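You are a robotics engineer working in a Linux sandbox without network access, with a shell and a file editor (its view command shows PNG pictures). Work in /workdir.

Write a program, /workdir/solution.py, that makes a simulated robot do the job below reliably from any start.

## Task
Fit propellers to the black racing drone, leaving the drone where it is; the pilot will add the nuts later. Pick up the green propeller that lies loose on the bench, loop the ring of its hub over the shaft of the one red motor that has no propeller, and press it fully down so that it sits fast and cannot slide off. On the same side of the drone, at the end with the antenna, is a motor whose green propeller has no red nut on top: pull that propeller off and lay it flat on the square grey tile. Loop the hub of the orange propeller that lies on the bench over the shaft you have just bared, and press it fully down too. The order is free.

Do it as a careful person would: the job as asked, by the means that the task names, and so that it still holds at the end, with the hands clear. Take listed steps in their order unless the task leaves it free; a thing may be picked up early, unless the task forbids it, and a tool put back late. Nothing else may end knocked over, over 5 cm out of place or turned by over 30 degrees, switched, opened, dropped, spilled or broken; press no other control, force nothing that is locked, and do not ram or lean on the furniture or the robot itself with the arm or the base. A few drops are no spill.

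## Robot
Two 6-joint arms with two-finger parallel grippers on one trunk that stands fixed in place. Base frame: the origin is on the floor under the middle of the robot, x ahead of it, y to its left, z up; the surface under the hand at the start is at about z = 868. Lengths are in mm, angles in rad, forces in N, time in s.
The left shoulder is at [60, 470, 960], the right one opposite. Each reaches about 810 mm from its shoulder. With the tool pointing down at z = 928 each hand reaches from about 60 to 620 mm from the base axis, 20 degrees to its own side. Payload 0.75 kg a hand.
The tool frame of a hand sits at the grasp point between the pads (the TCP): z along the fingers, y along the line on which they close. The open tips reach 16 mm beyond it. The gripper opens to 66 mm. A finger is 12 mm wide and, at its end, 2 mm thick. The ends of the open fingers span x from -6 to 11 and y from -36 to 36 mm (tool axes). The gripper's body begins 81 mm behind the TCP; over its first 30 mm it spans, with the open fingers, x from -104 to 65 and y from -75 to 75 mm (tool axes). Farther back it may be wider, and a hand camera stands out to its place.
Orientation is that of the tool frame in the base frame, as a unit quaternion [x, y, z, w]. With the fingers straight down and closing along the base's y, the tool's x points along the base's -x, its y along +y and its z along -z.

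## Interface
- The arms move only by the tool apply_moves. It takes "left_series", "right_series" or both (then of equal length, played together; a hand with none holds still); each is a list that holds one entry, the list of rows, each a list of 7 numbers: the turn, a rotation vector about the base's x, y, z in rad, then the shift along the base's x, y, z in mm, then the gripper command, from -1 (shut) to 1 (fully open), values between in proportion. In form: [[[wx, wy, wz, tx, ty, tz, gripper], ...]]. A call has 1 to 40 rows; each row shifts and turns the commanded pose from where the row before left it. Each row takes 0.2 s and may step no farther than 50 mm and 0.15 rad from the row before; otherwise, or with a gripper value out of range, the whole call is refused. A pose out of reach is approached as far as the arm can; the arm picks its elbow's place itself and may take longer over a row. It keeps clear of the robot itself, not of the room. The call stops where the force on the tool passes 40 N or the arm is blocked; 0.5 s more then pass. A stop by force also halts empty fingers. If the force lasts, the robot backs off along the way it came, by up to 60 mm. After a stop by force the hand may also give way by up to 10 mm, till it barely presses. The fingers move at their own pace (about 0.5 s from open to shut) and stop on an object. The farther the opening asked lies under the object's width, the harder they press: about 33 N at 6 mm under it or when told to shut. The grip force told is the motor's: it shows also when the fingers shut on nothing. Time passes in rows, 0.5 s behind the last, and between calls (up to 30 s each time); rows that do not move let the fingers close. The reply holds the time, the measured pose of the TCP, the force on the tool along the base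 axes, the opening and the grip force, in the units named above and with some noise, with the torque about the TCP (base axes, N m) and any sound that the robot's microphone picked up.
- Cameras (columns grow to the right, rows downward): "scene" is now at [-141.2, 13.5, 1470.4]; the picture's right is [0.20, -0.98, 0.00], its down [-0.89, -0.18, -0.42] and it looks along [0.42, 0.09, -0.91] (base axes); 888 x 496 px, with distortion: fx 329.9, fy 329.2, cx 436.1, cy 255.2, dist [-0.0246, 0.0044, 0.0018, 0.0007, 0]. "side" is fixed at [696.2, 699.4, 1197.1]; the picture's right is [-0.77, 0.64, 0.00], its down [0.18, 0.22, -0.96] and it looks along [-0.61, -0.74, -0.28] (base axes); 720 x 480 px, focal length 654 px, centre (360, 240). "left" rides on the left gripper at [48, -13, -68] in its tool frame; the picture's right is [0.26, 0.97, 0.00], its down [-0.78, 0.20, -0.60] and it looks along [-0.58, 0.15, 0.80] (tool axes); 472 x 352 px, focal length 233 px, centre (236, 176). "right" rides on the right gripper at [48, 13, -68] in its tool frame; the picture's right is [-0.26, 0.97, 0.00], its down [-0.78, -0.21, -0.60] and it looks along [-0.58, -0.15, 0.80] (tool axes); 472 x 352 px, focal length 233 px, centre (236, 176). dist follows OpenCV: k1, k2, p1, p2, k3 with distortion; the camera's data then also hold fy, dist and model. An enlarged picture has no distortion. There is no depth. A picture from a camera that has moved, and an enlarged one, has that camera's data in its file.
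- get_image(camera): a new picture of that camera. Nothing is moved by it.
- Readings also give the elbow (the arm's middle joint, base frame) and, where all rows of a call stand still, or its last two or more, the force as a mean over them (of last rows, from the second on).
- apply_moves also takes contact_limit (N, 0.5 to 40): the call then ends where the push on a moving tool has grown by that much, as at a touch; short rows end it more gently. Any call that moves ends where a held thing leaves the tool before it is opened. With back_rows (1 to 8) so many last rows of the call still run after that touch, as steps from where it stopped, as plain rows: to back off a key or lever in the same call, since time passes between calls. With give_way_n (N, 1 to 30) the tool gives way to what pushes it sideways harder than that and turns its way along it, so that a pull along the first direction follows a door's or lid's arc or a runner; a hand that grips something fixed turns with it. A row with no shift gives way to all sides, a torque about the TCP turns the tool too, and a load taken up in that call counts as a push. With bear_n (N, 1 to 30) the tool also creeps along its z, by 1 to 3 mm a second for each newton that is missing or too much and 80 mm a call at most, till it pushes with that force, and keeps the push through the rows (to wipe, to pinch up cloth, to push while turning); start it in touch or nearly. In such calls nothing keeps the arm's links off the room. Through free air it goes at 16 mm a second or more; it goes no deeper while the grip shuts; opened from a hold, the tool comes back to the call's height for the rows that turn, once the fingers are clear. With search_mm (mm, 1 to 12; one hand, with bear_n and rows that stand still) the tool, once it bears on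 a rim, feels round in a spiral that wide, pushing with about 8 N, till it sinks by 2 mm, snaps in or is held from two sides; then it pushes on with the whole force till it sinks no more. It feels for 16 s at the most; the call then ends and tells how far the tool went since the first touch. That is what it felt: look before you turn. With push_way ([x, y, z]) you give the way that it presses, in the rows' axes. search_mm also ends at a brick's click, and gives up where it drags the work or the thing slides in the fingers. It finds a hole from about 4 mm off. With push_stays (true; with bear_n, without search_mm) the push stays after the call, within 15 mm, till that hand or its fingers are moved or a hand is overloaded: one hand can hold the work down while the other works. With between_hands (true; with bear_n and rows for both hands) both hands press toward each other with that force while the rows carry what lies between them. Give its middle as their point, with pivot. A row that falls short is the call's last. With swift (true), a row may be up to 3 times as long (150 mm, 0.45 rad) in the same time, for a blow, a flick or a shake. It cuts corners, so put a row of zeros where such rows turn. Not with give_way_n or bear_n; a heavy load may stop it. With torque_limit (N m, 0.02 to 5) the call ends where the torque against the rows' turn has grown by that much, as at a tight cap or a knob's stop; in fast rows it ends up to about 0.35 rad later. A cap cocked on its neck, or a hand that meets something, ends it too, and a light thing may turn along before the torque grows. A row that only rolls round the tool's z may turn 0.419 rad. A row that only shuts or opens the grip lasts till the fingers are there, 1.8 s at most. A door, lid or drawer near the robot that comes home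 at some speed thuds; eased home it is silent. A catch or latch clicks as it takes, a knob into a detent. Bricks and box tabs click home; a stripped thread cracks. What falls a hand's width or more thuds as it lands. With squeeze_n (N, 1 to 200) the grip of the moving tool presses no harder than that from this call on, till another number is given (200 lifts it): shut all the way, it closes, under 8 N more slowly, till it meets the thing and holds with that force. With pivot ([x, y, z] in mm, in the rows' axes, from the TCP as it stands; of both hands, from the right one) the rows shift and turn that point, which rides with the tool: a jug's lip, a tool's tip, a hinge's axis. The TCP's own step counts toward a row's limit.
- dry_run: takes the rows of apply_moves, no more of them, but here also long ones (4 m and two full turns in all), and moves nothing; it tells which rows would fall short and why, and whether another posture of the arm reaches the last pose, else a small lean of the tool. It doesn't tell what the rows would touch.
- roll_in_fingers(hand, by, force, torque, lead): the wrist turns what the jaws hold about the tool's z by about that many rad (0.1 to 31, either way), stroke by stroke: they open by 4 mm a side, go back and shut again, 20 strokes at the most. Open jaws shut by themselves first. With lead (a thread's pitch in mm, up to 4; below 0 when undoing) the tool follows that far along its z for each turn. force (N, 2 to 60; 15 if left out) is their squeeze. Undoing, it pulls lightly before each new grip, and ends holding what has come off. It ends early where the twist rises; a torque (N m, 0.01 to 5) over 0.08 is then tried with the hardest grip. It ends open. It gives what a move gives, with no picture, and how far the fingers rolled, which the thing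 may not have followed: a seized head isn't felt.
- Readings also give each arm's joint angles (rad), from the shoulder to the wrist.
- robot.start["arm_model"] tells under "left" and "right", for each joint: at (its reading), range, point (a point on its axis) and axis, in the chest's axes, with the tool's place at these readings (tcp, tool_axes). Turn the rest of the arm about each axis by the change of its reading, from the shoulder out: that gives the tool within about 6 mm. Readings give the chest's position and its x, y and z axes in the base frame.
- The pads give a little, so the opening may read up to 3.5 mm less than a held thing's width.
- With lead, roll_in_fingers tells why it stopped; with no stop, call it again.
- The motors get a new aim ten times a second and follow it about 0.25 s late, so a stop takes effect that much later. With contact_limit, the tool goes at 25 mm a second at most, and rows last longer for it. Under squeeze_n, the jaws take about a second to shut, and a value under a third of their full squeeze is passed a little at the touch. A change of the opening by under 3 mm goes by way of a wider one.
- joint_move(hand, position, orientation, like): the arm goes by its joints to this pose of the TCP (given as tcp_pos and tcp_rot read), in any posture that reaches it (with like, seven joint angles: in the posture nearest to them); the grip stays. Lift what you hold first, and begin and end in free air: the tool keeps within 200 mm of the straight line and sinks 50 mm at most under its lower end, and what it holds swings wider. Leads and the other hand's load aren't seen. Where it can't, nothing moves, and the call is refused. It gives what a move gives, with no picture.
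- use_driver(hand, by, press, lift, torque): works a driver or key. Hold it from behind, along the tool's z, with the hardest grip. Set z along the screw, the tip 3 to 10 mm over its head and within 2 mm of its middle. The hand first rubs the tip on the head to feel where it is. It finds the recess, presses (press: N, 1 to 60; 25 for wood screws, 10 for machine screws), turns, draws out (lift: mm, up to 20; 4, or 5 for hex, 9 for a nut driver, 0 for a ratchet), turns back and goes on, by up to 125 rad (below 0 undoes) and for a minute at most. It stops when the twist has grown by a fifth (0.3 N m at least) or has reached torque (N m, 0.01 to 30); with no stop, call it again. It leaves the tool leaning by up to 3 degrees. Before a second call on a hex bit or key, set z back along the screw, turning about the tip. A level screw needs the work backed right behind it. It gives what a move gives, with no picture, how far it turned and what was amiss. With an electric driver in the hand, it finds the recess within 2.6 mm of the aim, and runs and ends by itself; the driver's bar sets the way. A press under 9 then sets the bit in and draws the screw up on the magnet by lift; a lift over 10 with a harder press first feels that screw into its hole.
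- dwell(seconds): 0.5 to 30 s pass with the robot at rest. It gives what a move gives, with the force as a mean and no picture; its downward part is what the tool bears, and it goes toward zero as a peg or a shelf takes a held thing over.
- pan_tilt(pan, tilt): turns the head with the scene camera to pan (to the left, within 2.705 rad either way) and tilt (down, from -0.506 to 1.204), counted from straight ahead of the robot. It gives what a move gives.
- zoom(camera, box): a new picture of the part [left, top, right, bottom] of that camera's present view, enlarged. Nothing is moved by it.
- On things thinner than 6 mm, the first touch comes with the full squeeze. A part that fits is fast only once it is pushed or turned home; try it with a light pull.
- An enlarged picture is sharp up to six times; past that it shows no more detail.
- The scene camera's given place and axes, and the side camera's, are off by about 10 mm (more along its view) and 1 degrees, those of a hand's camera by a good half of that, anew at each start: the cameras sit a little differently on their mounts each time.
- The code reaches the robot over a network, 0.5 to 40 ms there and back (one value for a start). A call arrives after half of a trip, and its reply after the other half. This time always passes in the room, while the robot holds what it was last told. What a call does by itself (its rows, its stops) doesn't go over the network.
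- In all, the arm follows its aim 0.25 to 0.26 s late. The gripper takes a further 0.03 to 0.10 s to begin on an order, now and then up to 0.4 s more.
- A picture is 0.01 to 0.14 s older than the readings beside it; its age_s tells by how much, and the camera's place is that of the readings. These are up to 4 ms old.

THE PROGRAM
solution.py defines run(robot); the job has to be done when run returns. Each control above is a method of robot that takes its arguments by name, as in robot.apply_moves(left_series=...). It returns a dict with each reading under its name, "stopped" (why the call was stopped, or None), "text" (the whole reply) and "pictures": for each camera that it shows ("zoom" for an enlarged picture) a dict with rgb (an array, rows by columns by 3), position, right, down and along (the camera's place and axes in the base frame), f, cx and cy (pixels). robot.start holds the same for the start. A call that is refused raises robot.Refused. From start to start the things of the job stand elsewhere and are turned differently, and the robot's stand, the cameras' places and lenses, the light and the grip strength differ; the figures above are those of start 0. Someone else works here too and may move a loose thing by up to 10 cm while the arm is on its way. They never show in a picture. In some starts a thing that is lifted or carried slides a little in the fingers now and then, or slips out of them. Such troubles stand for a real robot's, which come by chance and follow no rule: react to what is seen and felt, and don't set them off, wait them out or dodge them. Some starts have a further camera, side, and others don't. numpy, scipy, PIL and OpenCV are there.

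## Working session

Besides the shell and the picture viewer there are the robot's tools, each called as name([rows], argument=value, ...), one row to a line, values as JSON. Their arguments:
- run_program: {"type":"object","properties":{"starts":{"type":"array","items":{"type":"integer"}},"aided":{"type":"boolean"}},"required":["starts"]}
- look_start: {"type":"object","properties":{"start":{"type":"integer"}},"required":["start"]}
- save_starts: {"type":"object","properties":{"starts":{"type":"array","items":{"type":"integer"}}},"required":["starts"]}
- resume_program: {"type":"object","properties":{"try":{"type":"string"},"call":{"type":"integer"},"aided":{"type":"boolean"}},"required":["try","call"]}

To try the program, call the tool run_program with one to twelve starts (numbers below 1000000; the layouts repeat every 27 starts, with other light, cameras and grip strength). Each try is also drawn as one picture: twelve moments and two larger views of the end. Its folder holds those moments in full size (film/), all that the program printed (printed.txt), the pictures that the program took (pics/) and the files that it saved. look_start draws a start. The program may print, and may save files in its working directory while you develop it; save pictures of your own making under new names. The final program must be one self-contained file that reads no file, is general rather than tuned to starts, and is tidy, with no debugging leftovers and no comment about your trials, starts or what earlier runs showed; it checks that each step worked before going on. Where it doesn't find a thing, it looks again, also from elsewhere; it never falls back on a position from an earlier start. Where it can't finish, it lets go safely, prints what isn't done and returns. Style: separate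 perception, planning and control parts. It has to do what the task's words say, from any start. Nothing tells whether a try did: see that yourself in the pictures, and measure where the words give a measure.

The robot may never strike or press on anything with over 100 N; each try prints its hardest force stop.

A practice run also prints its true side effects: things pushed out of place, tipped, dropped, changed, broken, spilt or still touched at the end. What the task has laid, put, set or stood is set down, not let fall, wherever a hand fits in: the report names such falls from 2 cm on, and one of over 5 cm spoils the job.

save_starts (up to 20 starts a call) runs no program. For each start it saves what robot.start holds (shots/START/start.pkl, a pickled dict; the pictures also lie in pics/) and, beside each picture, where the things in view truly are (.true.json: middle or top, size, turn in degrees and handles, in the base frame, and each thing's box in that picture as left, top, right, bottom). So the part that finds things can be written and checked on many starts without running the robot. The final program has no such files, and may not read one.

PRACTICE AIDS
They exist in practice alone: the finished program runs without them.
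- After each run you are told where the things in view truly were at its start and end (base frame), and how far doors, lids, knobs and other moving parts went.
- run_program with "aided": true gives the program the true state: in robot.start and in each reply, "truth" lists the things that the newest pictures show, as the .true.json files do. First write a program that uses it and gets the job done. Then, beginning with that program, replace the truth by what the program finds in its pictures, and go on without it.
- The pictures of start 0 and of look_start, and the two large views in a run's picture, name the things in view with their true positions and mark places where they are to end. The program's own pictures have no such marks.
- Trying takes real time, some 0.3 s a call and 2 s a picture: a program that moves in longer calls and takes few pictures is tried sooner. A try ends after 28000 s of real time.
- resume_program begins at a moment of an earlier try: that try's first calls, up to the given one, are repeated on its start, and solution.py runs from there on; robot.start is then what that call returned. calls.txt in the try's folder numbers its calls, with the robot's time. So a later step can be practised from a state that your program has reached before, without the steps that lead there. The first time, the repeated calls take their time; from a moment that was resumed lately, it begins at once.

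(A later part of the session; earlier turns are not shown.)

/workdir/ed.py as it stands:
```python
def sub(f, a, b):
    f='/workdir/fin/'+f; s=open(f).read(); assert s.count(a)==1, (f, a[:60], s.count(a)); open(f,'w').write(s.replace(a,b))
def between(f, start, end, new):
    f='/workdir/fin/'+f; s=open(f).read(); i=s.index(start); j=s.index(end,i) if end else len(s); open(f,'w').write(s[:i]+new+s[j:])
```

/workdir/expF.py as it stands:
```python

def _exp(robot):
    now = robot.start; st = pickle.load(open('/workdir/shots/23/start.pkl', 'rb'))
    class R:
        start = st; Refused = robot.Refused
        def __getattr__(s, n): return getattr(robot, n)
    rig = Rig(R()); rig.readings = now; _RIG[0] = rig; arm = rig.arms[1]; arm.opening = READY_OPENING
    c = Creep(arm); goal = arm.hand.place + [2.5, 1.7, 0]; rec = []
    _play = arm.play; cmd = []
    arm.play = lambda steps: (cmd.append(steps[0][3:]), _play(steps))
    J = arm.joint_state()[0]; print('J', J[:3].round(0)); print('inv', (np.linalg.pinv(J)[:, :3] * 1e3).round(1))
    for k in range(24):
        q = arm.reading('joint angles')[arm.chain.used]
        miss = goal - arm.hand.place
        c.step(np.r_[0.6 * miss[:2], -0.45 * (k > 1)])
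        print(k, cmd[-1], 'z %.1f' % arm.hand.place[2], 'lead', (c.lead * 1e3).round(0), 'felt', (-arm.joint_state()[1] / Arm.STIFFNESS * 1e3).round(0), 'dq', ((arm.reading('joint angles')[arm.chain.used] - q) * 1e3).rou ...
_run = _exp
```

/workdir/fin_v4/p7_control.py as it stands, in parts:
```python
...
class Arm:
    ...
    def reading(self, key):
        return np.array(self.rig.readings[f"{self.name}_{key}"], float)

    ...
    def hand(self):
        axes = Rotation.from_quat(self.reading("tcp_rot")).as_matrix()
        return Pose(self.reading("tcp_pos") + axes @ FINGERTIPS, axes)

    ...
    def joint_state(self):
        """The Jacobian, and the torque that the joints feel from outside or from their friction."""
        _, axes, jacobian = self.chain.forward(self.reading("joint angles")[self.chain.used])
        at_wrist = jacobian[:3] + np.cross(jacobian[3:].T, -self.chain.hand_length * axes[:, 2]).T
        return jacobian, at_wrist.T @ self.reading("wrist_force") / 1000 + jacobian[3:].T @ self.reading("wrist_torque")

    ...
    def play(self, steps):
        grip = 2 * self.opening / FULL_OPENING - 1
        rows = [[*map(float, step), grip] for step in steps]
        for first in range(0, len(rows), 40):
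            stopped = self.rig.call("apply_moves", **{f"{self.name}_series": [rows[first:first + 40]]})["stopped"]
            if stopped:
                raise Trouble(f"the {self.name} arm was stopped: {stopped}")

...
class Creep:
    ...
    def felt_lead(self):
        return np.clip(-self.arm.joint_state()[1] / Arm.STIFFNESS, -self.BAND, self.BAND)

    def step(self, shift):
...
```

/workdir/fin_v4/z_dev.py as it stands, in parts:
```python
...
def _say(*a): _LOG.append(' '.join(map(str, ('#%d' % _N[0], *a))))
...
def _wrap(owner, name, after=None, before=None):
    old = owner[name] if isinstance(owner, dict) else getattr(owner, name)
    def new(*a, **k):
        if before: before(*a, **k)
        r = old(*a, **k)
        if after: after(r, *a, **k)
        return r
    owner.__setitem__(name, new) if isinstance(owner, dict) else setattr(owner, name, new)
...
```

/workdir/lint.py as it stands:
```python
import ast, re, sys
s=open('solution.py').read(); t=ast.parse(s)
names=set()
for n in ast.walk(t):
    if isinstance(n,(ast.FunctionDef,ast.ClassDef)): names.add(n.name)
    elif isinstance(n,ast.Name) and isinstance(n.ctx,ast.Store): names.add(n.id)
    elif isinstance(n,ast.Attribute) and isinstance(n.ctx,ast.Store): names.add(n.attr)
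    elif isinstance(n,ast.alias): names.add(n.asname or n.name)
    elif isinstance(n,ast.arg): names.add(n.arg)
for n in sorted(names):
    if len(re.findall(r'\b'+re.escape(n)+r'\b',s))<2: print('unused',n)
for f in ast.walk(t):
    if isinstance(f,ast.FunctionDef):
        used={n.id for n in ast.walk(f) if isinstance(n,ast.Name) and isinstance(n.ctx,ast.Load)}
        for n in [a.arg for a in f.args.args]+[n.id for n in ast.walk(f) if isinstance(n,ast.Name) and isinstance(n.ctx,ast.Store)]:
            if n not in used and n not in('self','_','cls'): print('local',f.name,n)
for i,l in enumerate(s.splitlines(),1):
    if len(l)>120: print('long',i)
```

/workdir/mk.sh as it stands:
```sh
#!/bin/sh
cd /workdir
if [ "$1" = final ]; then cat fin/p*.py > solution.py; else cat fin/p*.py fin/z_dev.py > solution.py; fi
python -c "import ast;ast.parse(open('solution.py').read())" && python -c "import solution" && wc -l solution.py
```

resume_program(try="038_start23", call=334, aided=true)

```text
start 23: the program ran to its end; ended at 553 s after 24 calls; force stops 0; side effects: none; picture: runs/040_start23/film.png
truly, at the start (base frame, mm): front left motor middle [233.0, 89.0, 889.0], turned to -0.0 degrees (shut 0.0, open 360.0); rear left propeller middle [360.0, -25.0, 901.0], turned -90.0 degrees; fireproof tile middle [349.0, 375.0, 871.0], turned -90.0 degrees; rear left motor middle [348.0, -30.0, 889.0], turned to -0.0 degrees (shut 0.0, open 360.0); racing drone middle [371.0, 99.0, 887.0], turned -135.0 degrees; drone antenna middle [454.0, 41.0, 940.0], turned -135.0 degrees; front left propeller middle [355.0, -172.0, 873.0], turned -30.0 degrees; front right propeller nut middle [407.0, 244.0, 905.0], turned -85.0 degrees; front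 right propeller middle [400.0, 255.0, 899.0], turned -85.0 degrees; front right motor middle [395.0, 239.0, 890.0], turned to -0.0 degrees (shut 0.0, open 360.0); drone battery socket middle [446.0, 11.0, 889.0], turned to -0.0 degrees (shut 0.0, open 25.0); rear right propeller nut middle [498.0, 112.0, 908.0], turned -90.0 degrees; rear right propeller middle [497.0, 98.0, 901.0], turned -90.0 degrees; rear right motor middle [498.0, 112.0, 889.0], turned to -0.0 degrees (shut 0.0, open 360.0); anticlockwise spare propeller middle [389.0, -285.0, 873.0], turned -90.0 degrees; tape wad middle [535.0, 152.0, 871.0], turned -90.0 degrees
truly, at the end (base frame, mm): front left motor middle [237.0, 88.0, 889.0], turned to -32.4 degrees (shut 0.0, open 360.0); rear left propeller middle [362.0, 378.0, 879.0], turned -52.0 degrees; fireproof tile middle [349.0, 375.0, 871.0], turned -90.0 degrees; rear left motor middle [355.0, -28.0, 889.0], turned to -4.7 degrees (shut 0.0, open 360.0); anticlockwise spare propeller middle [389.0, -285.0, 873.0], turned -90.0 degrees; tape measure middle [554.0, -196.0, 881.0], turned -114.0 degrees; plywood strip middle [502.0, -133.0, 877.0], turned -117.0 degrees; flight battery middle [608.0, -371.0, 883.0], turned -91.0 degrees; front right propeller nut middle [407.0, 247.0, 905.0], turned -84.0 degrees; front right propeller middle [400.0, 259.0, 899.0], turned -84.0 degrees; front right motor middle [396.0, 243.0, 890.0], turned to -0.0 degrees (shut 0.0, open 360.0); masking tape roll middle [605.0, -128.0, 884.0], turned -90.0 degrees; white battery minus lead middle [609.0, -467.0, 872.0]; flight battery middle [673.0, -331.0, 883.0], turned -88.0 degrees; white battery plus lead middle [616.0, -467.0, 872.0]; drone battery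 socket middle [451.0, 15.0, 889.0], turned to -0.2 degrees (shut 0.0, open 25.0)
truly, parts that move: front left motor turns from 0 (shut) to 360 (open) degrees: -0 at the start, -32.4 to -0 on the way, -32.4 at the end; rear left motor turns from 0 (shut) to 360 (open) degrees: -0 at the start, -6.1 to -0 on the way, -4.7 at the end; front right motor turns from 0 (shut) to 360 (open) degrees: -0 at the start, -0 to -0 on the way, -0 at the end; drone battery socket turns from 0 (shut) to 25 (open) degrees: -0 at the start, -0.2 to -0 on the way, -0.2 at the end; rear right motor turns from 0 (shut) to 360 (open) degrees: -0 at the start, -0 to -0 on the way, -0 at the end; kitchen scale tare button slides from 0 (shut) to 2 (open) mm: -0 at the start, -0 to -0 on the way, -0 at the end
.  1.] dq [ 0.  0. -2.  0.  1. -2.]
3 [ 0.2 -0.  -0.2] z 881.5 lead [-1. -3. -2.  0.  1.  1.] felt [ 0. -5. -5.  1.  3.  1.] dq [ 0.  0. -2.  0.  0.  0.]
4 [-0.8 -0.4  0.3] z 881.9 lead [-0. -6.  0.  1.  2.  2.] felt [-1. -6. -1.  2.  3.  3.] dq [0. 0. 0. 0. 0. 0.]
5 [-0.4 -0.3  0.1] z 882.0 lead [ 1. -7.  2. -0.  2.  0.] felt [ 3. -5.  2. -3.  2. -3.] dq [ 0. -1.  0. -2.  2.  5.]
6 [-0.3  0.2  0. ] z 881.9 lead [ 2. -7.  1. -2.  2.  0.] felt [ 2. -8.  0. -4.  1. -3.] dq [2. 0. 0. 0. 0. 0.]
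7 [ 0.2 -0.4 -0.5] z 881.9 lead [ 0. -7.  2. -2. -0.  1.] felt [-1. -9.  3.  1.  0.  1.] dq [-2.  0.  0.  0.  0.  0.]
8 [ 0.3  0.2 -0.4] z 882.0 lead [ 0. -4.  1. -3. -1.  1.] felt [ 2. -3. -0. -2. -1. -2.] dq [ 0.  0.  0. -1.  0.  0.]
9 [-0.4  0.3  0.2] z 882.2 lead [ 2. -4.  1. -2.  0.  1.] felt [ 5. -2.  1. -2.  0. -1.] dq [ 2.  0.  0. -2.  0.  6.]
10 [-0.3 -0.3 -0.1] z 882.2 lead [ 2. -4.  2. -2. -0.  1.] felt [ 2. -5.  1. -0. -0. -1.] dq [ 0. -2.  0. -2.  0.  0.]
11 [ 0.  -0.  -0.3] z 882.3 lead [ 1. -4.  1. -2. -1.  1.] felt [ 1. -5.  0.  0. -0. -0.] dq [0. 0. 2. 0. 0. 0.]
12 [ 0.  -0.2 -0.3] z 882.3 lead [ 1. -3.  2. -2. -2.  1.] felt [ 2. -3.  3. -2. -2. -3.] dq [ 0.  0.  0. -2. -2.  0.]
13 [-0.1  0.3 -0. ] z 882.2 lead [ 1. -3.  1. -3. -1.  0.] felt [ 0. -4.  1. -3. -2. -3.] dq [0. 0. 0. 0. 0. 0.]
14 [-0.1  0.2 -0. ] z 882.2 lead [ 1. -3.  1. -3. -1.  0.] felt [ 0. -3.  1. -3. -2. -2.] dq [0. 0. 0. 0. 0. 0.]
15 [ 0.   0.2 -0.1] z 882.2 lead [ 1. -2. -1. -1. -0.  2.] felt [ 1. -2. -3.  4.  2.  4.] dq [0. 0. 0. 0. 0. 0.]
16 [ 0.2 -0.3 -0.5] z 882.2 lead [ 1. -2.  1. -2. -2.  1.] felt [ 2. -3.  2. -3. -2. -3.] dq [ 0.  0.  2. -1.  0.  1.]
17 [ 0.1  0.1 -0.2] z 882.2 lead [ 0. -2.  0. -3. -2.  0.] felt [-0. -3.  0. -3. -1. -3.] dq [0. 0. 0. 0. 0. 0.]
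18 [ 0.2 -0.  -0.1] z 882.1 lead [ 1. -1. -0. -3. -1. -1.] felt [ 2. -2.  1. -3. -1. -3.] dq [ 0. -2.  0.  0.  0.  0.]
19 [ 0.3  0.1 -0.2] z 882.8 lead [ 1. -0. -0. -3. -0. -1.] felt [ 4. -1. -1. -4.  3. -3.] dq [  3.   0.   0. -11.   0.  18.]
20 [-0.8 -0.3  0.3] z 882.9 lead [ 2. -2.  1. -2.  1. -1.] felt [ 3.  1. -1. -2.  3. -1.] dq [0. 0. 0. 0. 2. 0.]
21 [-0.2 -0.1 -0.1] z 882.9 lead [ 2. -2.  2. -2.  1. -0.] felt [ 3. -2.  2. -2.  2. -2.] dq [ 0.  0.  0. -3.  0.  3.]
22 [ 0.1  0.  -0.2] z 882.8 lead [ 2. -1.  1. -3.  1. -1.] felt [ 3. -0.  2. -3.  1. -3.] dq [2. 0. 0. 0. 0. 0.]
23 [ 0.3  0.  -0.2] z 882.8 lead [ 1. -0.  0. -2. -0. -1.] felt [ 0. -0. -1. -1.  0.  0.] dq [0. 0. 0. 0. 0. 0.]
END t=553 calls 24 cpu 1
```

```bash
cd /workdir && head -12 runs/040_start23/printed.txt | cut -c1-200; grep -n "class Creep" -A36 fin/p7_control.py
```

```text
J [[-198.  -53. -286.  -69.  -58.   -0.]
 [ 326.  -43. -231.   33. -183.    0.]
 [   0. -378. -317.  -38.  -54.   -0.]]
inv [[-2.2  2.7 -0. ]
 [ 2.2  1.8 -2.5]
 [-2.8 -2.3 -1.3]
 [ 2.1 -1.1  4.7]
 [-0.5  1.6  3. ]
 [-4.   3.2 -5.2]]
0 [ 0.3 -0.4 -0.5] z 879.1 lead [-2. -8. -3.  1.  2.  2.] felt [-5. -9. -6.  2.  4.  2.] dq [ 0. -2. -4.  5.  2. -7.]
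1 [ 0.3  0.3 -0.1] z 879.9 lead [-2. -6. -3.  1.  2.  2.] felt [-2. -7. -4.  1.  3.  1.] dq [-2.  0. -1.  0.  0.  0.]
2 [ 0.3  0.2 -0.2] z 880.6 lead [-1. -5. -2.  1.  2.  2.] felt [ 2. -4. -4.  2.  3.  1.] dq [ 0.  0. -2.  0.  1. -2.]
198:class Creep:
199-    """Moves a hand by tenths of a millimetre: inside their dead band the joints creep smoothly to their aim."""
200-    TIMES = np.array([18.0, 35.0, 8.0, 15.0, 8.0, 15.0])
201-    BAND = np.array([3.0, 15.0, 5.0, 4.5, 3.0, 3.0]) * 1e-3
202-    RESTS = 8
203-
204-    def __init__(self, arm):
205-        self.arm = arm
206-        self.lead = self.felt_lead()
207-        self.gain = 1 - np.exp(-(0.2 * self.RESTS + 0.7) / self.TIMES)
208-
209-    def felt_lead(self):
210-        return np.clip(-self.arm.joint_state()[1] / Arm.STIFFNESS, -self.BAND, self.BAND)
211-
212-    def step(self, shift):
213-        jacobian = self.arm.joint_state()[0]
214-        inverse, linear = np.linalg.pinv(jacobian)[:, :3], jacobian[:3]
215-
216-        def cost(command):
217-            lead = self.lead + inverse @ command
218-            excess = lead - np.clip(lead, -0.7 * self.BAND, 0.7 * self.BAND)
219-            return np.r_[(linear @ (self.gain * lead) - shift) * [1, 1, 0.35], 2 * excess / self.BAND, 0.02 * command]
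220-
221-        command = np.round(optimize.least_squares(cost, np.zeros(3)).x, 1)
222-        before, lead = self.arm.reading("tcp_pos"), self.lead + inverse @ command
223-        self.arm.play([np.r_[0, 0, 0, command]] + [np.zeros(6)] * self.RESTS)
224-        moved = self.arm.reading("tcp_pos") - before
225-        doubt = np.diag((self.gain * self.BAND) ** 2)
226-        surprise = doubt @ linear.T @ np.linalg.solve(linear @ doubt @ linear.T + 0.01 * np.eye(3),
227-                                                      moved - linear @ (self.gain * lead))
228-        lead = lead - self.gain * lead - surprise
229-        if np.linalg.norm(moved) < 1:
230-            lead += 0.125 * surprise / self.gain
231-        self.lead = 0.7 * lead + 0.3 * self.felt_lead()
```

```bash
cd /workdir && cp -r fin fin_v5 && python - <<'E'
from ed import *
between('p7_control.py','''    def step(self, shift):''','''        moved = self.arm.reading("tcp_pos") - before''','''    def step(self, shift):
        jacobian = self.arm.joint_state()[0]
        linear = jacobian[:3]

        def cost(lead):
            excess = lead - np.clip(lead, -0.7 * self.BAND, 0.7 * self.BAND)
            return np.r_[(linear @ (self.gain * lead) - shift) * [1, 1, 0.35], 2 * excess / self.BAND,
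                         self.RELUCTANCE * lead / self.BAND, 0.02 * (lead - self.lead) / self.BAND]

        command = jacobian @ (optimize.least_squares(cost, self.lead, x_scale=self.BAND).x - self.lead)
        command = np.r_[command[:3].round(1), command[3:].round(4)]
        before, lead = self.arm.reading("tcp_pos"), self.lead + np.linalg.lstsq(jacobian, command, rcond=1e-5)[0]
        self.arm.play([np.roll(command, 3)] + [np.zeros(6)] * self.RESTS)
''')
sub('p7_control.py','''    RESTS = 8
''','''    RELUCTANCE = np.array([0.01, 0.01, 0.01, 0.12, 0.05, 0.12])     # the wrist's rolling joints tend to jump
    RESTS = 8
''')
E
sed -i 's/cmd.append(steps\[0\]\[3:\])/cmd.append(steps[0] * [1e3,1e3,1e3,1,1,1])/; s/print(.J., J.*$/pass/; s/for k in range(24)/for k in range(20)/; s/.z %.1f. % arm.hand.place\[2\]/(arm.hand.place - goal).round(1)/' expF.py && sed -i 's/J = arm.joint_state()\[0\]; pass/pass/' expF.py && ./mk.sh && cat expF.py >> solution.py && python -c "import solution"
```

```text
1925 solution.py
```

resume_program(try="038_start23", call=334, aided=true)

```text
start 23: the program ran to its end; ended at 544 s after 20 calls; force stops 0; side effects: none; picture: runs/041_start23/film.png
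truly, at the start (base frame, mm): front left motor middle [233.0, 89.0, 889.0], turned to -0.0 degrees (shut 0.0, open 360.0); rear left propeller middle [360.0, -25.0, 901.0], turned -90.0 degrees; fireproof tile middle [349.0, 375.0, 871.0], turned -90.0 degrees; rear left motor middle [348.0, -30.0, 889.0], turned to -0.0 degrees (shut 0.0, open 360.0); racing drone middle [371.0, 99.0, 887.0], turned -135.0 degrees; drone antenna middle [454.0, 41.0, 940.0], turned -135.0 degrees; front left propeller middle [355.0, -172.0, 873.0], turned -30.0 degrees; front right propeller nut middle [407.0, 244.0, 905.0], turned -85.0 degrees; front right propeller middle [400.0, 255.0, 899.0], turned -85.0 degrees; front right motor middle [395.0, 239.0, 890.0], turned to -0.0 degrees (shut 0.0, open 360.0); drone battery socket middle [446.0, 11.0, 889.0], turned to -0.0 degrees (shut 0.0, open 25.0); rear right propeller nut middle [498.0, 112.0, 908.0], turned -90.0 degrees; rear right propeller middle [497.0, 98.0, 901.0], turned -90.0 degrees; rear right motor middle [498.0, 112.0, 889.0], turned to -0.0 degrees (shut 0.0, open 360.0); anticlockwise spare propeller middle [389.0, -285.0, 873.0], turned -90.0 degrees; tape wad middle [535.0, 152.0, 871.0], turned -90.0 degrees
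truly, at the end (base frame, mm): front left motor middle [237.0, 88.0, 889.0], turned to -32.4 degrees (shut 0.0, open 360.0); rear left propeller middle [362.0, 378.0, 879.0], turned -52.0 degrees; fireproof tile middle [349.0, 375.0, 871.0], turned -90.0 degrees; rear left motor middle [355.0, -28.0, 889.0], turned to -4.7 degrees (shut 0.0, open 360.0); anticlockwise spare propeller middle [389.0, -285.0, 873.0], turned -90.0 degrees; tape measure middle [554.0, -196.0, 881.0], turned -114.0 degrees; plywood strip middle [502.0, -133.0, 877.0], turned -117.0 degrees; flight battery middle [608.0, -371.0, 883.0], turned -91.0 degrees; front right propeller nut middle [407.0, 247.0, 905.0], turned -84.0 degrees; front right propeller middle [400.0, 259.0, 899.0], turned -84.0 degrees; front right motor middle [396.0, 243.0, 890.0], turned to -0.0 degrees (shut 0.0, open 360.0); masking tape roll middle [605.0, -128.0, 884.0], turned -90.0 degrees; white battery minus lead middle [609.0, -467.0, 872.0]; flight battery middle [673.0, -331.0, 883.0], turned -88.0 degrees; white battery plus lead middle [616.0, -467.0, 872.0]; drone battery socket middle [451.0, 15.0, 889.0], turned to -0.2 degrees (shut 0.0, open 25.0)
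truly, parts that move: front left motor turns from 0 (shut) to 360 (open) degrees: -0 at the start, -32.4 to -0 on the way, -32.4 at the end; rear left motor turns from 0 (shut) to 360 (open) degrees: -0 at the start, -4.7 to -0 on the way, -4.7 at the end; front right motor turns from 0 (shut) to 360 (open) degrees: -0 at the start, -0 to -0 on the way, -0 at the end; drone battery socket turns from 0 (shut) to 25 (open) degrees: -0 at the start, -0.2 to -0 on the way, -0.2 at the end; rear right motor turns from 0 (shut) to 360 (open) degrees: -0 at the start, -0 to -0 on the way, -0 at the end
 7. -3. -2. -1. -2.] dq [  0.   0.  -2.  12.   0. -18.]
3 [-3.5  1.5 -5.6  1.  -1.8 -0.5] [0.1 0.  3.1] lead [-2. 10. -2. -1.  2.  0.] felt [-1. 10. -4.  0.  3.  1.] dq [-1.  2. -2.  0.  0.  4.]
4 [ 0.2  1.8  3.1 -1.1  0.5 -1. ] [0.5 0.1 3.1] lead [-0. 10.  2. -1. -1. -1.] felt [-1.  9.  4. -3. -3. -3.] dq [ 0.  0.  2. -5. -4.  7.]
5 [ 0.9  0.4  0.8 -0.8  0.4  0.1] [0.5 0.1 2.8] lead [ 2.  8.  2. -1. -1. -1.] felt [ 1.  8.  1. -3. -2. -3.] dq [ 0.  0.  0. -2.  0.  3.]
6 [ 0.1  1.6 -1.  -0.5 -0.1 -0.5] [0.3 0.1 2.6] lead [ 2.  7.  3. -1. -1. -1.] felt [ 4.  6.  3. -3. -2. -3.] dq [ 1.  0.  2. -3.  0.  7.]
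7 [-1.5  3.1 -2.5  0.1 -0.4 -1.2] [-0.6 -0.4  1.8] lead [ 1. 10. -1.  0.  0. -0.] felt [ 0.  7. -1.  0.  4.  0.] dq [ 0.  2.  0.  7.  6. -5.]
8 [ 3.  -2.7 -1.1  1.4  0.2  0.7] [-0.3  0.1  1.8] lead [-2. 10. -2. -0. -2.  0.] felt [-5.  8. -1.  1. -4.  1.] dq [ -1.   0.   0.   5.  -6. -12.]
9 [-3.5  1.5 -0.7 -0.1 -0.6 -0.5] [-0.1  0.2  1.6] lead [-1. 11. -1. -1. -0. -1.] felt [ 2. 11.  1. -2. -4. -2.] dq [ 0.  0.  0. -3. -1.  5.]
10 [-0.1  0.8 -2.5  0.  -0.6 -0.1] [-1.2 -1.6  0.5] lead [-2.  9. -4.  1. -2.  1.] felt [-3.  5. -3.  2. -4.  2.] dq [-2.  2. -2. 10.  8. -5.]
11 [  9.5 -14.6   5.8   0.4   2.    6.6] [-0.3 -0.6  1.4] lead [ 2. -8. -1. -1. -1.  1.] felt [ 4. -7. -2.  1. -0.  2.] dq [ 2.  0.  0. -7. -3.  2.]
12 [-9.5 13.   0.5 -0.5 -0.3 -6.5] [ 0.2 -0.6  1. ] lead [ 1. 10. -2.  0. -2.  0.] felt [ 0.  8. -1.  0. -3.  1.] dq [ 0.  1.  0. -7.  0.  8.]
13 [ 0.1  1.9 -0.3 -0.6  0.1 -0.5] [ 0.5 -0.3  0.9] lead [ 2. 10. -0.  1. -2. -1.] felt [ 4.  9.  0. -2. -3. -3.] dq [ 0.  0.  0. -3. -2.  9.]
14 [-0.4  2.7 -1.6 -0.7 -0.5 -0.9] [ 0.2 -0.3  0.6] lead [ 2.  8.  2.  1. -2. -1.] felt [ 3.  5.  3. -1. -4. -2.] dq [ 0.  0.  0. -2.  0.  0.]
15 [-0.6  0.8 -0.3  0.3  0.2 -0.5] [-0.9 -0.1 -0.5] lead [ 2.  9. -1. -1. -1. -1.] felt [ 3. 10. -1. -4. -2. -4.] dq [  0.   4.   0.  10.   0. -10.]
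16 [-0.6 -1.4 -3.6  1.4 -1.   0.3] [-0.4 -0.5 -0.6] lead [-2.  9. -2. -1. -1.  1.] felt [-4.  7. -1.  3. -4.  3.] dq [-2.  0.  0.  2.  0. -7.]
17 [ 0.6  0.4  2.8 -0.3  1.2 -0.2] [-0.2 -0.4 -0.7] lead [ 1. 10. -2. -1. -1. -1.] felt [ 2. 11. -1. -2. -1. -3.] dq [ 0.  0. -2.  0.  0.  3.]
18 [ 1.   0.4  0.1 -0.2  0.4 -0.1] [-0.2 -0.1 -0.7] lead [ 2.  9. -1. -0. -1. -1.] felt [ 2.  7. -1. -2. -1. -2.] dq [2. 2. 0. 0. 0. 0.]
19 [-0.3  1.6 -3.5  0.4 -1.  -0.7] [-0.1 -0.  -0.8] lead [-0.  9. -1. -1. -1. -1.] felt [ 2.  9. -1. -2. -1. -3.] dq [0. 0. 0. 0. 0. 0.]
END t=544 calls 20 cpu 0
```

```bash
cd /workdir && cp fin_v5/p7_control.py fin/ && python - <<'E'
from ed import *
sub('p7_control.py','''        self.lead = self.felt_lead()
        self.gain =''','''        self.lead = self.felt_lead()
        self.levels = []        # of the hand, since it was last told not to sink
        self.gain =''')
sub('p7_control.py','''    def step(self, shift):
        jacobian = self.arm.joint_state()[0]
''','''    def wind_up(self):
        """Gives the shoulder a lead downward, which a plain shift cannot do without dragging the wrist along."""
        shoulder = self.arm.joint_state()[0][:, 1]
        self.arm.play([np.roll(shoulder * (0.7 * self.BAND[1] - self.lead[1]), 3)] + [np.zeros(6)] * 2)
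        self.lead, self.levels = self.felt_lead(), []

    def step(self, shift):
        self.levels = [*self.levels, self.arm.hand.place[2]] if shift[2] < -0.3 else []
        if len(self.levels) > 6 and self.levels[-7] - self.levels[-1] < 0.4 and self.lead[1] < 0.2 * self.BAND[1]:
            self.wind_up()
        jacobian = self.arm.joint_state()[0]
''')
open('fin/z_dev.py','a').write('''_wrap(Creep, 'wind_up', lambda r, c: _say('  WIND', (c.lead * 1e3).round()))\n''')
E
sed -i 's/for k in range(20)/for k in range(30)/; s/print(k, cmd\[-1\], /print(k, /; s/, .felt., .*$/)/' expF.py && ./mk.sh && cat expF.py >> solution.py && python -c "import solution"
```

```text
1934 solution.py
```

resume_program(try="038_start23", call=334, aided=true)

```text
start 23: the program ran to its end; ended at 569 s after 32 calls; force stops 0; side effects: none; picture: runs/042_start23/film.png
truly, at the start (base frame, mm): front left motor middle [233.0, 89.0, 889.0], turned to -0.0 degrees (shut 0.0, open 360.0); rear left propeller middle [360.0, -25.0, 901.0], turned -90.0 degrees; fireproof tile middle [349.0, 375.0, 871.0], turned -90.0 degrees; rear left motor middle [348.0, -30.0, 889.0], turned to -0.0 degrees (shut 0.0, open 360.0); racing drone middle [371.0, 99.0, 887.0], turned -135.0 degrees; drone antenna middle [454.0, 41.0, 940.0], turned -135.0 degrees; front left propeller middle [355.0, -172.0, 873.0], turned -30.0 degrees; front right propeller nut middle [407.0, 244.0, 905.0], turned -85.0 degrees; front right propeller middle [400.0, 255.0, 899.0], turned -85.0 degrees; front right motor middle [395.0, 239.0, 890.0], turned to -0.0 degrees (shut 0.0, open 360.0); drone battery socket middle [446.0, 11.0, 889.0], turned to -0.0 degrees (shut 0.0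, open 25.0); rear right propeller nut middle [498.0, 112.0, 908.0], turned -90.0 degrees; rear right propeller middle [497.0, 98.0, 901.0], turned -90.0 degrees; rear right motor middle [498.0, 112.0, 889.0], turned to -0.0 degrees (shut 0.0, open 360.0); anticlockwise spare propeller middle [389.0, -285.0, 873.0], turned -90.0 degrees; tape wad middle [535.0, 152.0, 871.0], turned -90.0 degrees
truly, at the end (base frame, mm): front left motor middle [237.0, 88.0, 889.0], turned to -32.4 degrees (shut 0.0, open 360.0); rear left propeller middle [362.0, 378.0, 879.0], turned -52.0 degrees; fireproof tile middle [349.0, 375.0, 871.0], turned -90.0 degrees; rear left motor middle [355.0, -28.0, 889.0], turned to -4.7 degrees (shut 0.0, open 360.0); anticlockwise spare propeller middle [389.0, -285.0, 873.0], turned -90.0 degrees; tape measure middle [554.0, -196.0, 881.0], turned -114.0 degrees; plywood strip middle [502.0, -133.0, 877.0], turned -117.0 degrees; flight battery middle [608.0, -371.0, 883.0], turned -91.0 degrees; front right propeller nut middle [407.0, 247.0, 905.0], turned -84.0 degrees; front right propeller middle [400.0, 259.0, 899.0], turned -84.0 degrees; front right motor middle [396.0, 243.0, 890.0], turned to -0.0 degrees (shut 0.0, open 360.0); masking tape roll middle [605.0, -128.0, 884.0], turned -90.0 degrees; white battery minus lead middle [609.0, -467.0, 872.0]; flight battery middle [673.0, -331.0, 883.0], turned -88.0 degrees; white battery plus lead middle [616.0, -467.0, 872.0]; drone battery socket middle [451.0, 15.0, 889.0], turned to -0.2 degrees (shut 0.0, open 25.0)
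truly, parts that move: front left motor turns from 0 (shut) to 360 (open) degrees: -0 at the start, -32.4 to -0 on the way, -32.4 at the end; rear left motor turns from 0 (shut) to 360 (open) degrees: -0 at the start, -4.7 to -0 on the way, -4.7 at the end; front right motor turns from 0 (shut) to 360 (open) degrees: -0 at the start, -0 to -0 on the way, -0 at the end; drone battery socket turns from 0 (shut) to 25 (open) degrees: -0 at the start, -0.2 to -0 on the way, -0.2 at the end; rear right motor turns from 0 (shut) to 360 (open) degrees: -0 at the start, -0 to -0 on the way, -0 at the end
0 [-1.7 -1.   0.9] lead [-2. -8. -3.  1.  2.  2.]
1 [-1.  -0.8  1.7] lead [-2. -6. -3.  1.  2.  2.]
2 [-0.2 -0.4  2.3] lead [-1. -5. -2.  1.  2.  2.]
3 [ 0.2 -0.   3.2] lead [-1. -3. -2.  0.  1.  2.]
4 [ 0.4 -0.1  3.6] lead [ 0. -6.  1. -0.  1.  1.]
5 [ 0.4 -0.1  3.7] lead [ 1. -6.  1. -0.  2.  1.]
6 [ 0.4 -0.1  3.8] lead [ 1. -7.  1. -1.  2.  1.]
7 [ 0.3 -0.2  3.8] lead [ 2. -7.  1. -0.  2.  1.]
8 [ 0.5 -0.1  3.8] lead [ 2.  9.  0. -3.  2. -2.]
9 [0.3 0.  3.6] lead [ 2.  9.  1. -3.  2. -1.]
10 [ 0.2 -0.   3.4] lead [ 1.  9.  1. -3.  1. -1.]
11 [0.3 0.2 3.1] lead [ 2.  8.  0. -3.  2. -1.]
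12 [0.2 0.2 2.9] lead [ 1.  7.  1. -2.  1. -1.]
13 [0.  0.1 2.6] lead [ 0.  6.  1. -3.  0. -1.]
14 [-0.1 -0.2  2.6] lead [-1.  6.  0. -2. -1. -0.]
15 [ 0.2 -0.5  2.5] lead [ 0.  7. -0. -2. -1.  1.]
16 [ 0.  -0.4  2.3] lead [ 2.  6. -0. -1.  0.  2.]
17 [-0.1 -0.3  2.1] lead [ 1.  6. -1.  0.  0.  2.]
18 [-0.6  0.5  1.9] lead [ 1.  6. -2.  0.  1.  2.]
19 [-0.6  0.7  1.9] lead [-2.  4. -1.  2.  1. -0.]
20 [-0.6  0.5  1.8] lead [-2.  3. -1.  2.  1. -0.]
21 [-0.5  0.4  1.8] lead [-2.  3. -1.  2.  1.  0.]
22 [-0.5  0.4  1.7] lead [-2.  3. -1.  2.  1. -0.]
23 [-0.5  0.3  1.6] lead [-2.  3. -1.  3.  1. -1.]
24 [-0.4  0.2  1.6] lead [-2.  3. -1.  2.  1.  0.]
25 [-0.6 -0.5  0. ] lead [-2.  9. -2.  1.  2.  1.]
26 [-0.5 -0.7 -0.1] lead [-2. 10. -2.  0.  2.  1.]
27 [-0.4 -0.6 -0.2] lead [-2. 10. -3.  0.  2.  2.]
28 [-0.4 -0.4 -0.5] lead [-1. 11. -3.  0.  2.  2.]
29 [-0.1 -0.3 -1.1] lead [-1. 12. -3.  0.  2. -1.]
END t=569 calls 32 cpu 1
```

```bash
cd /workdir && ./mk.sh final && python lint.py && cp -r fin fin_v6 && cp solution.py sol_v6.py
```

```text
1851 solution.py
```

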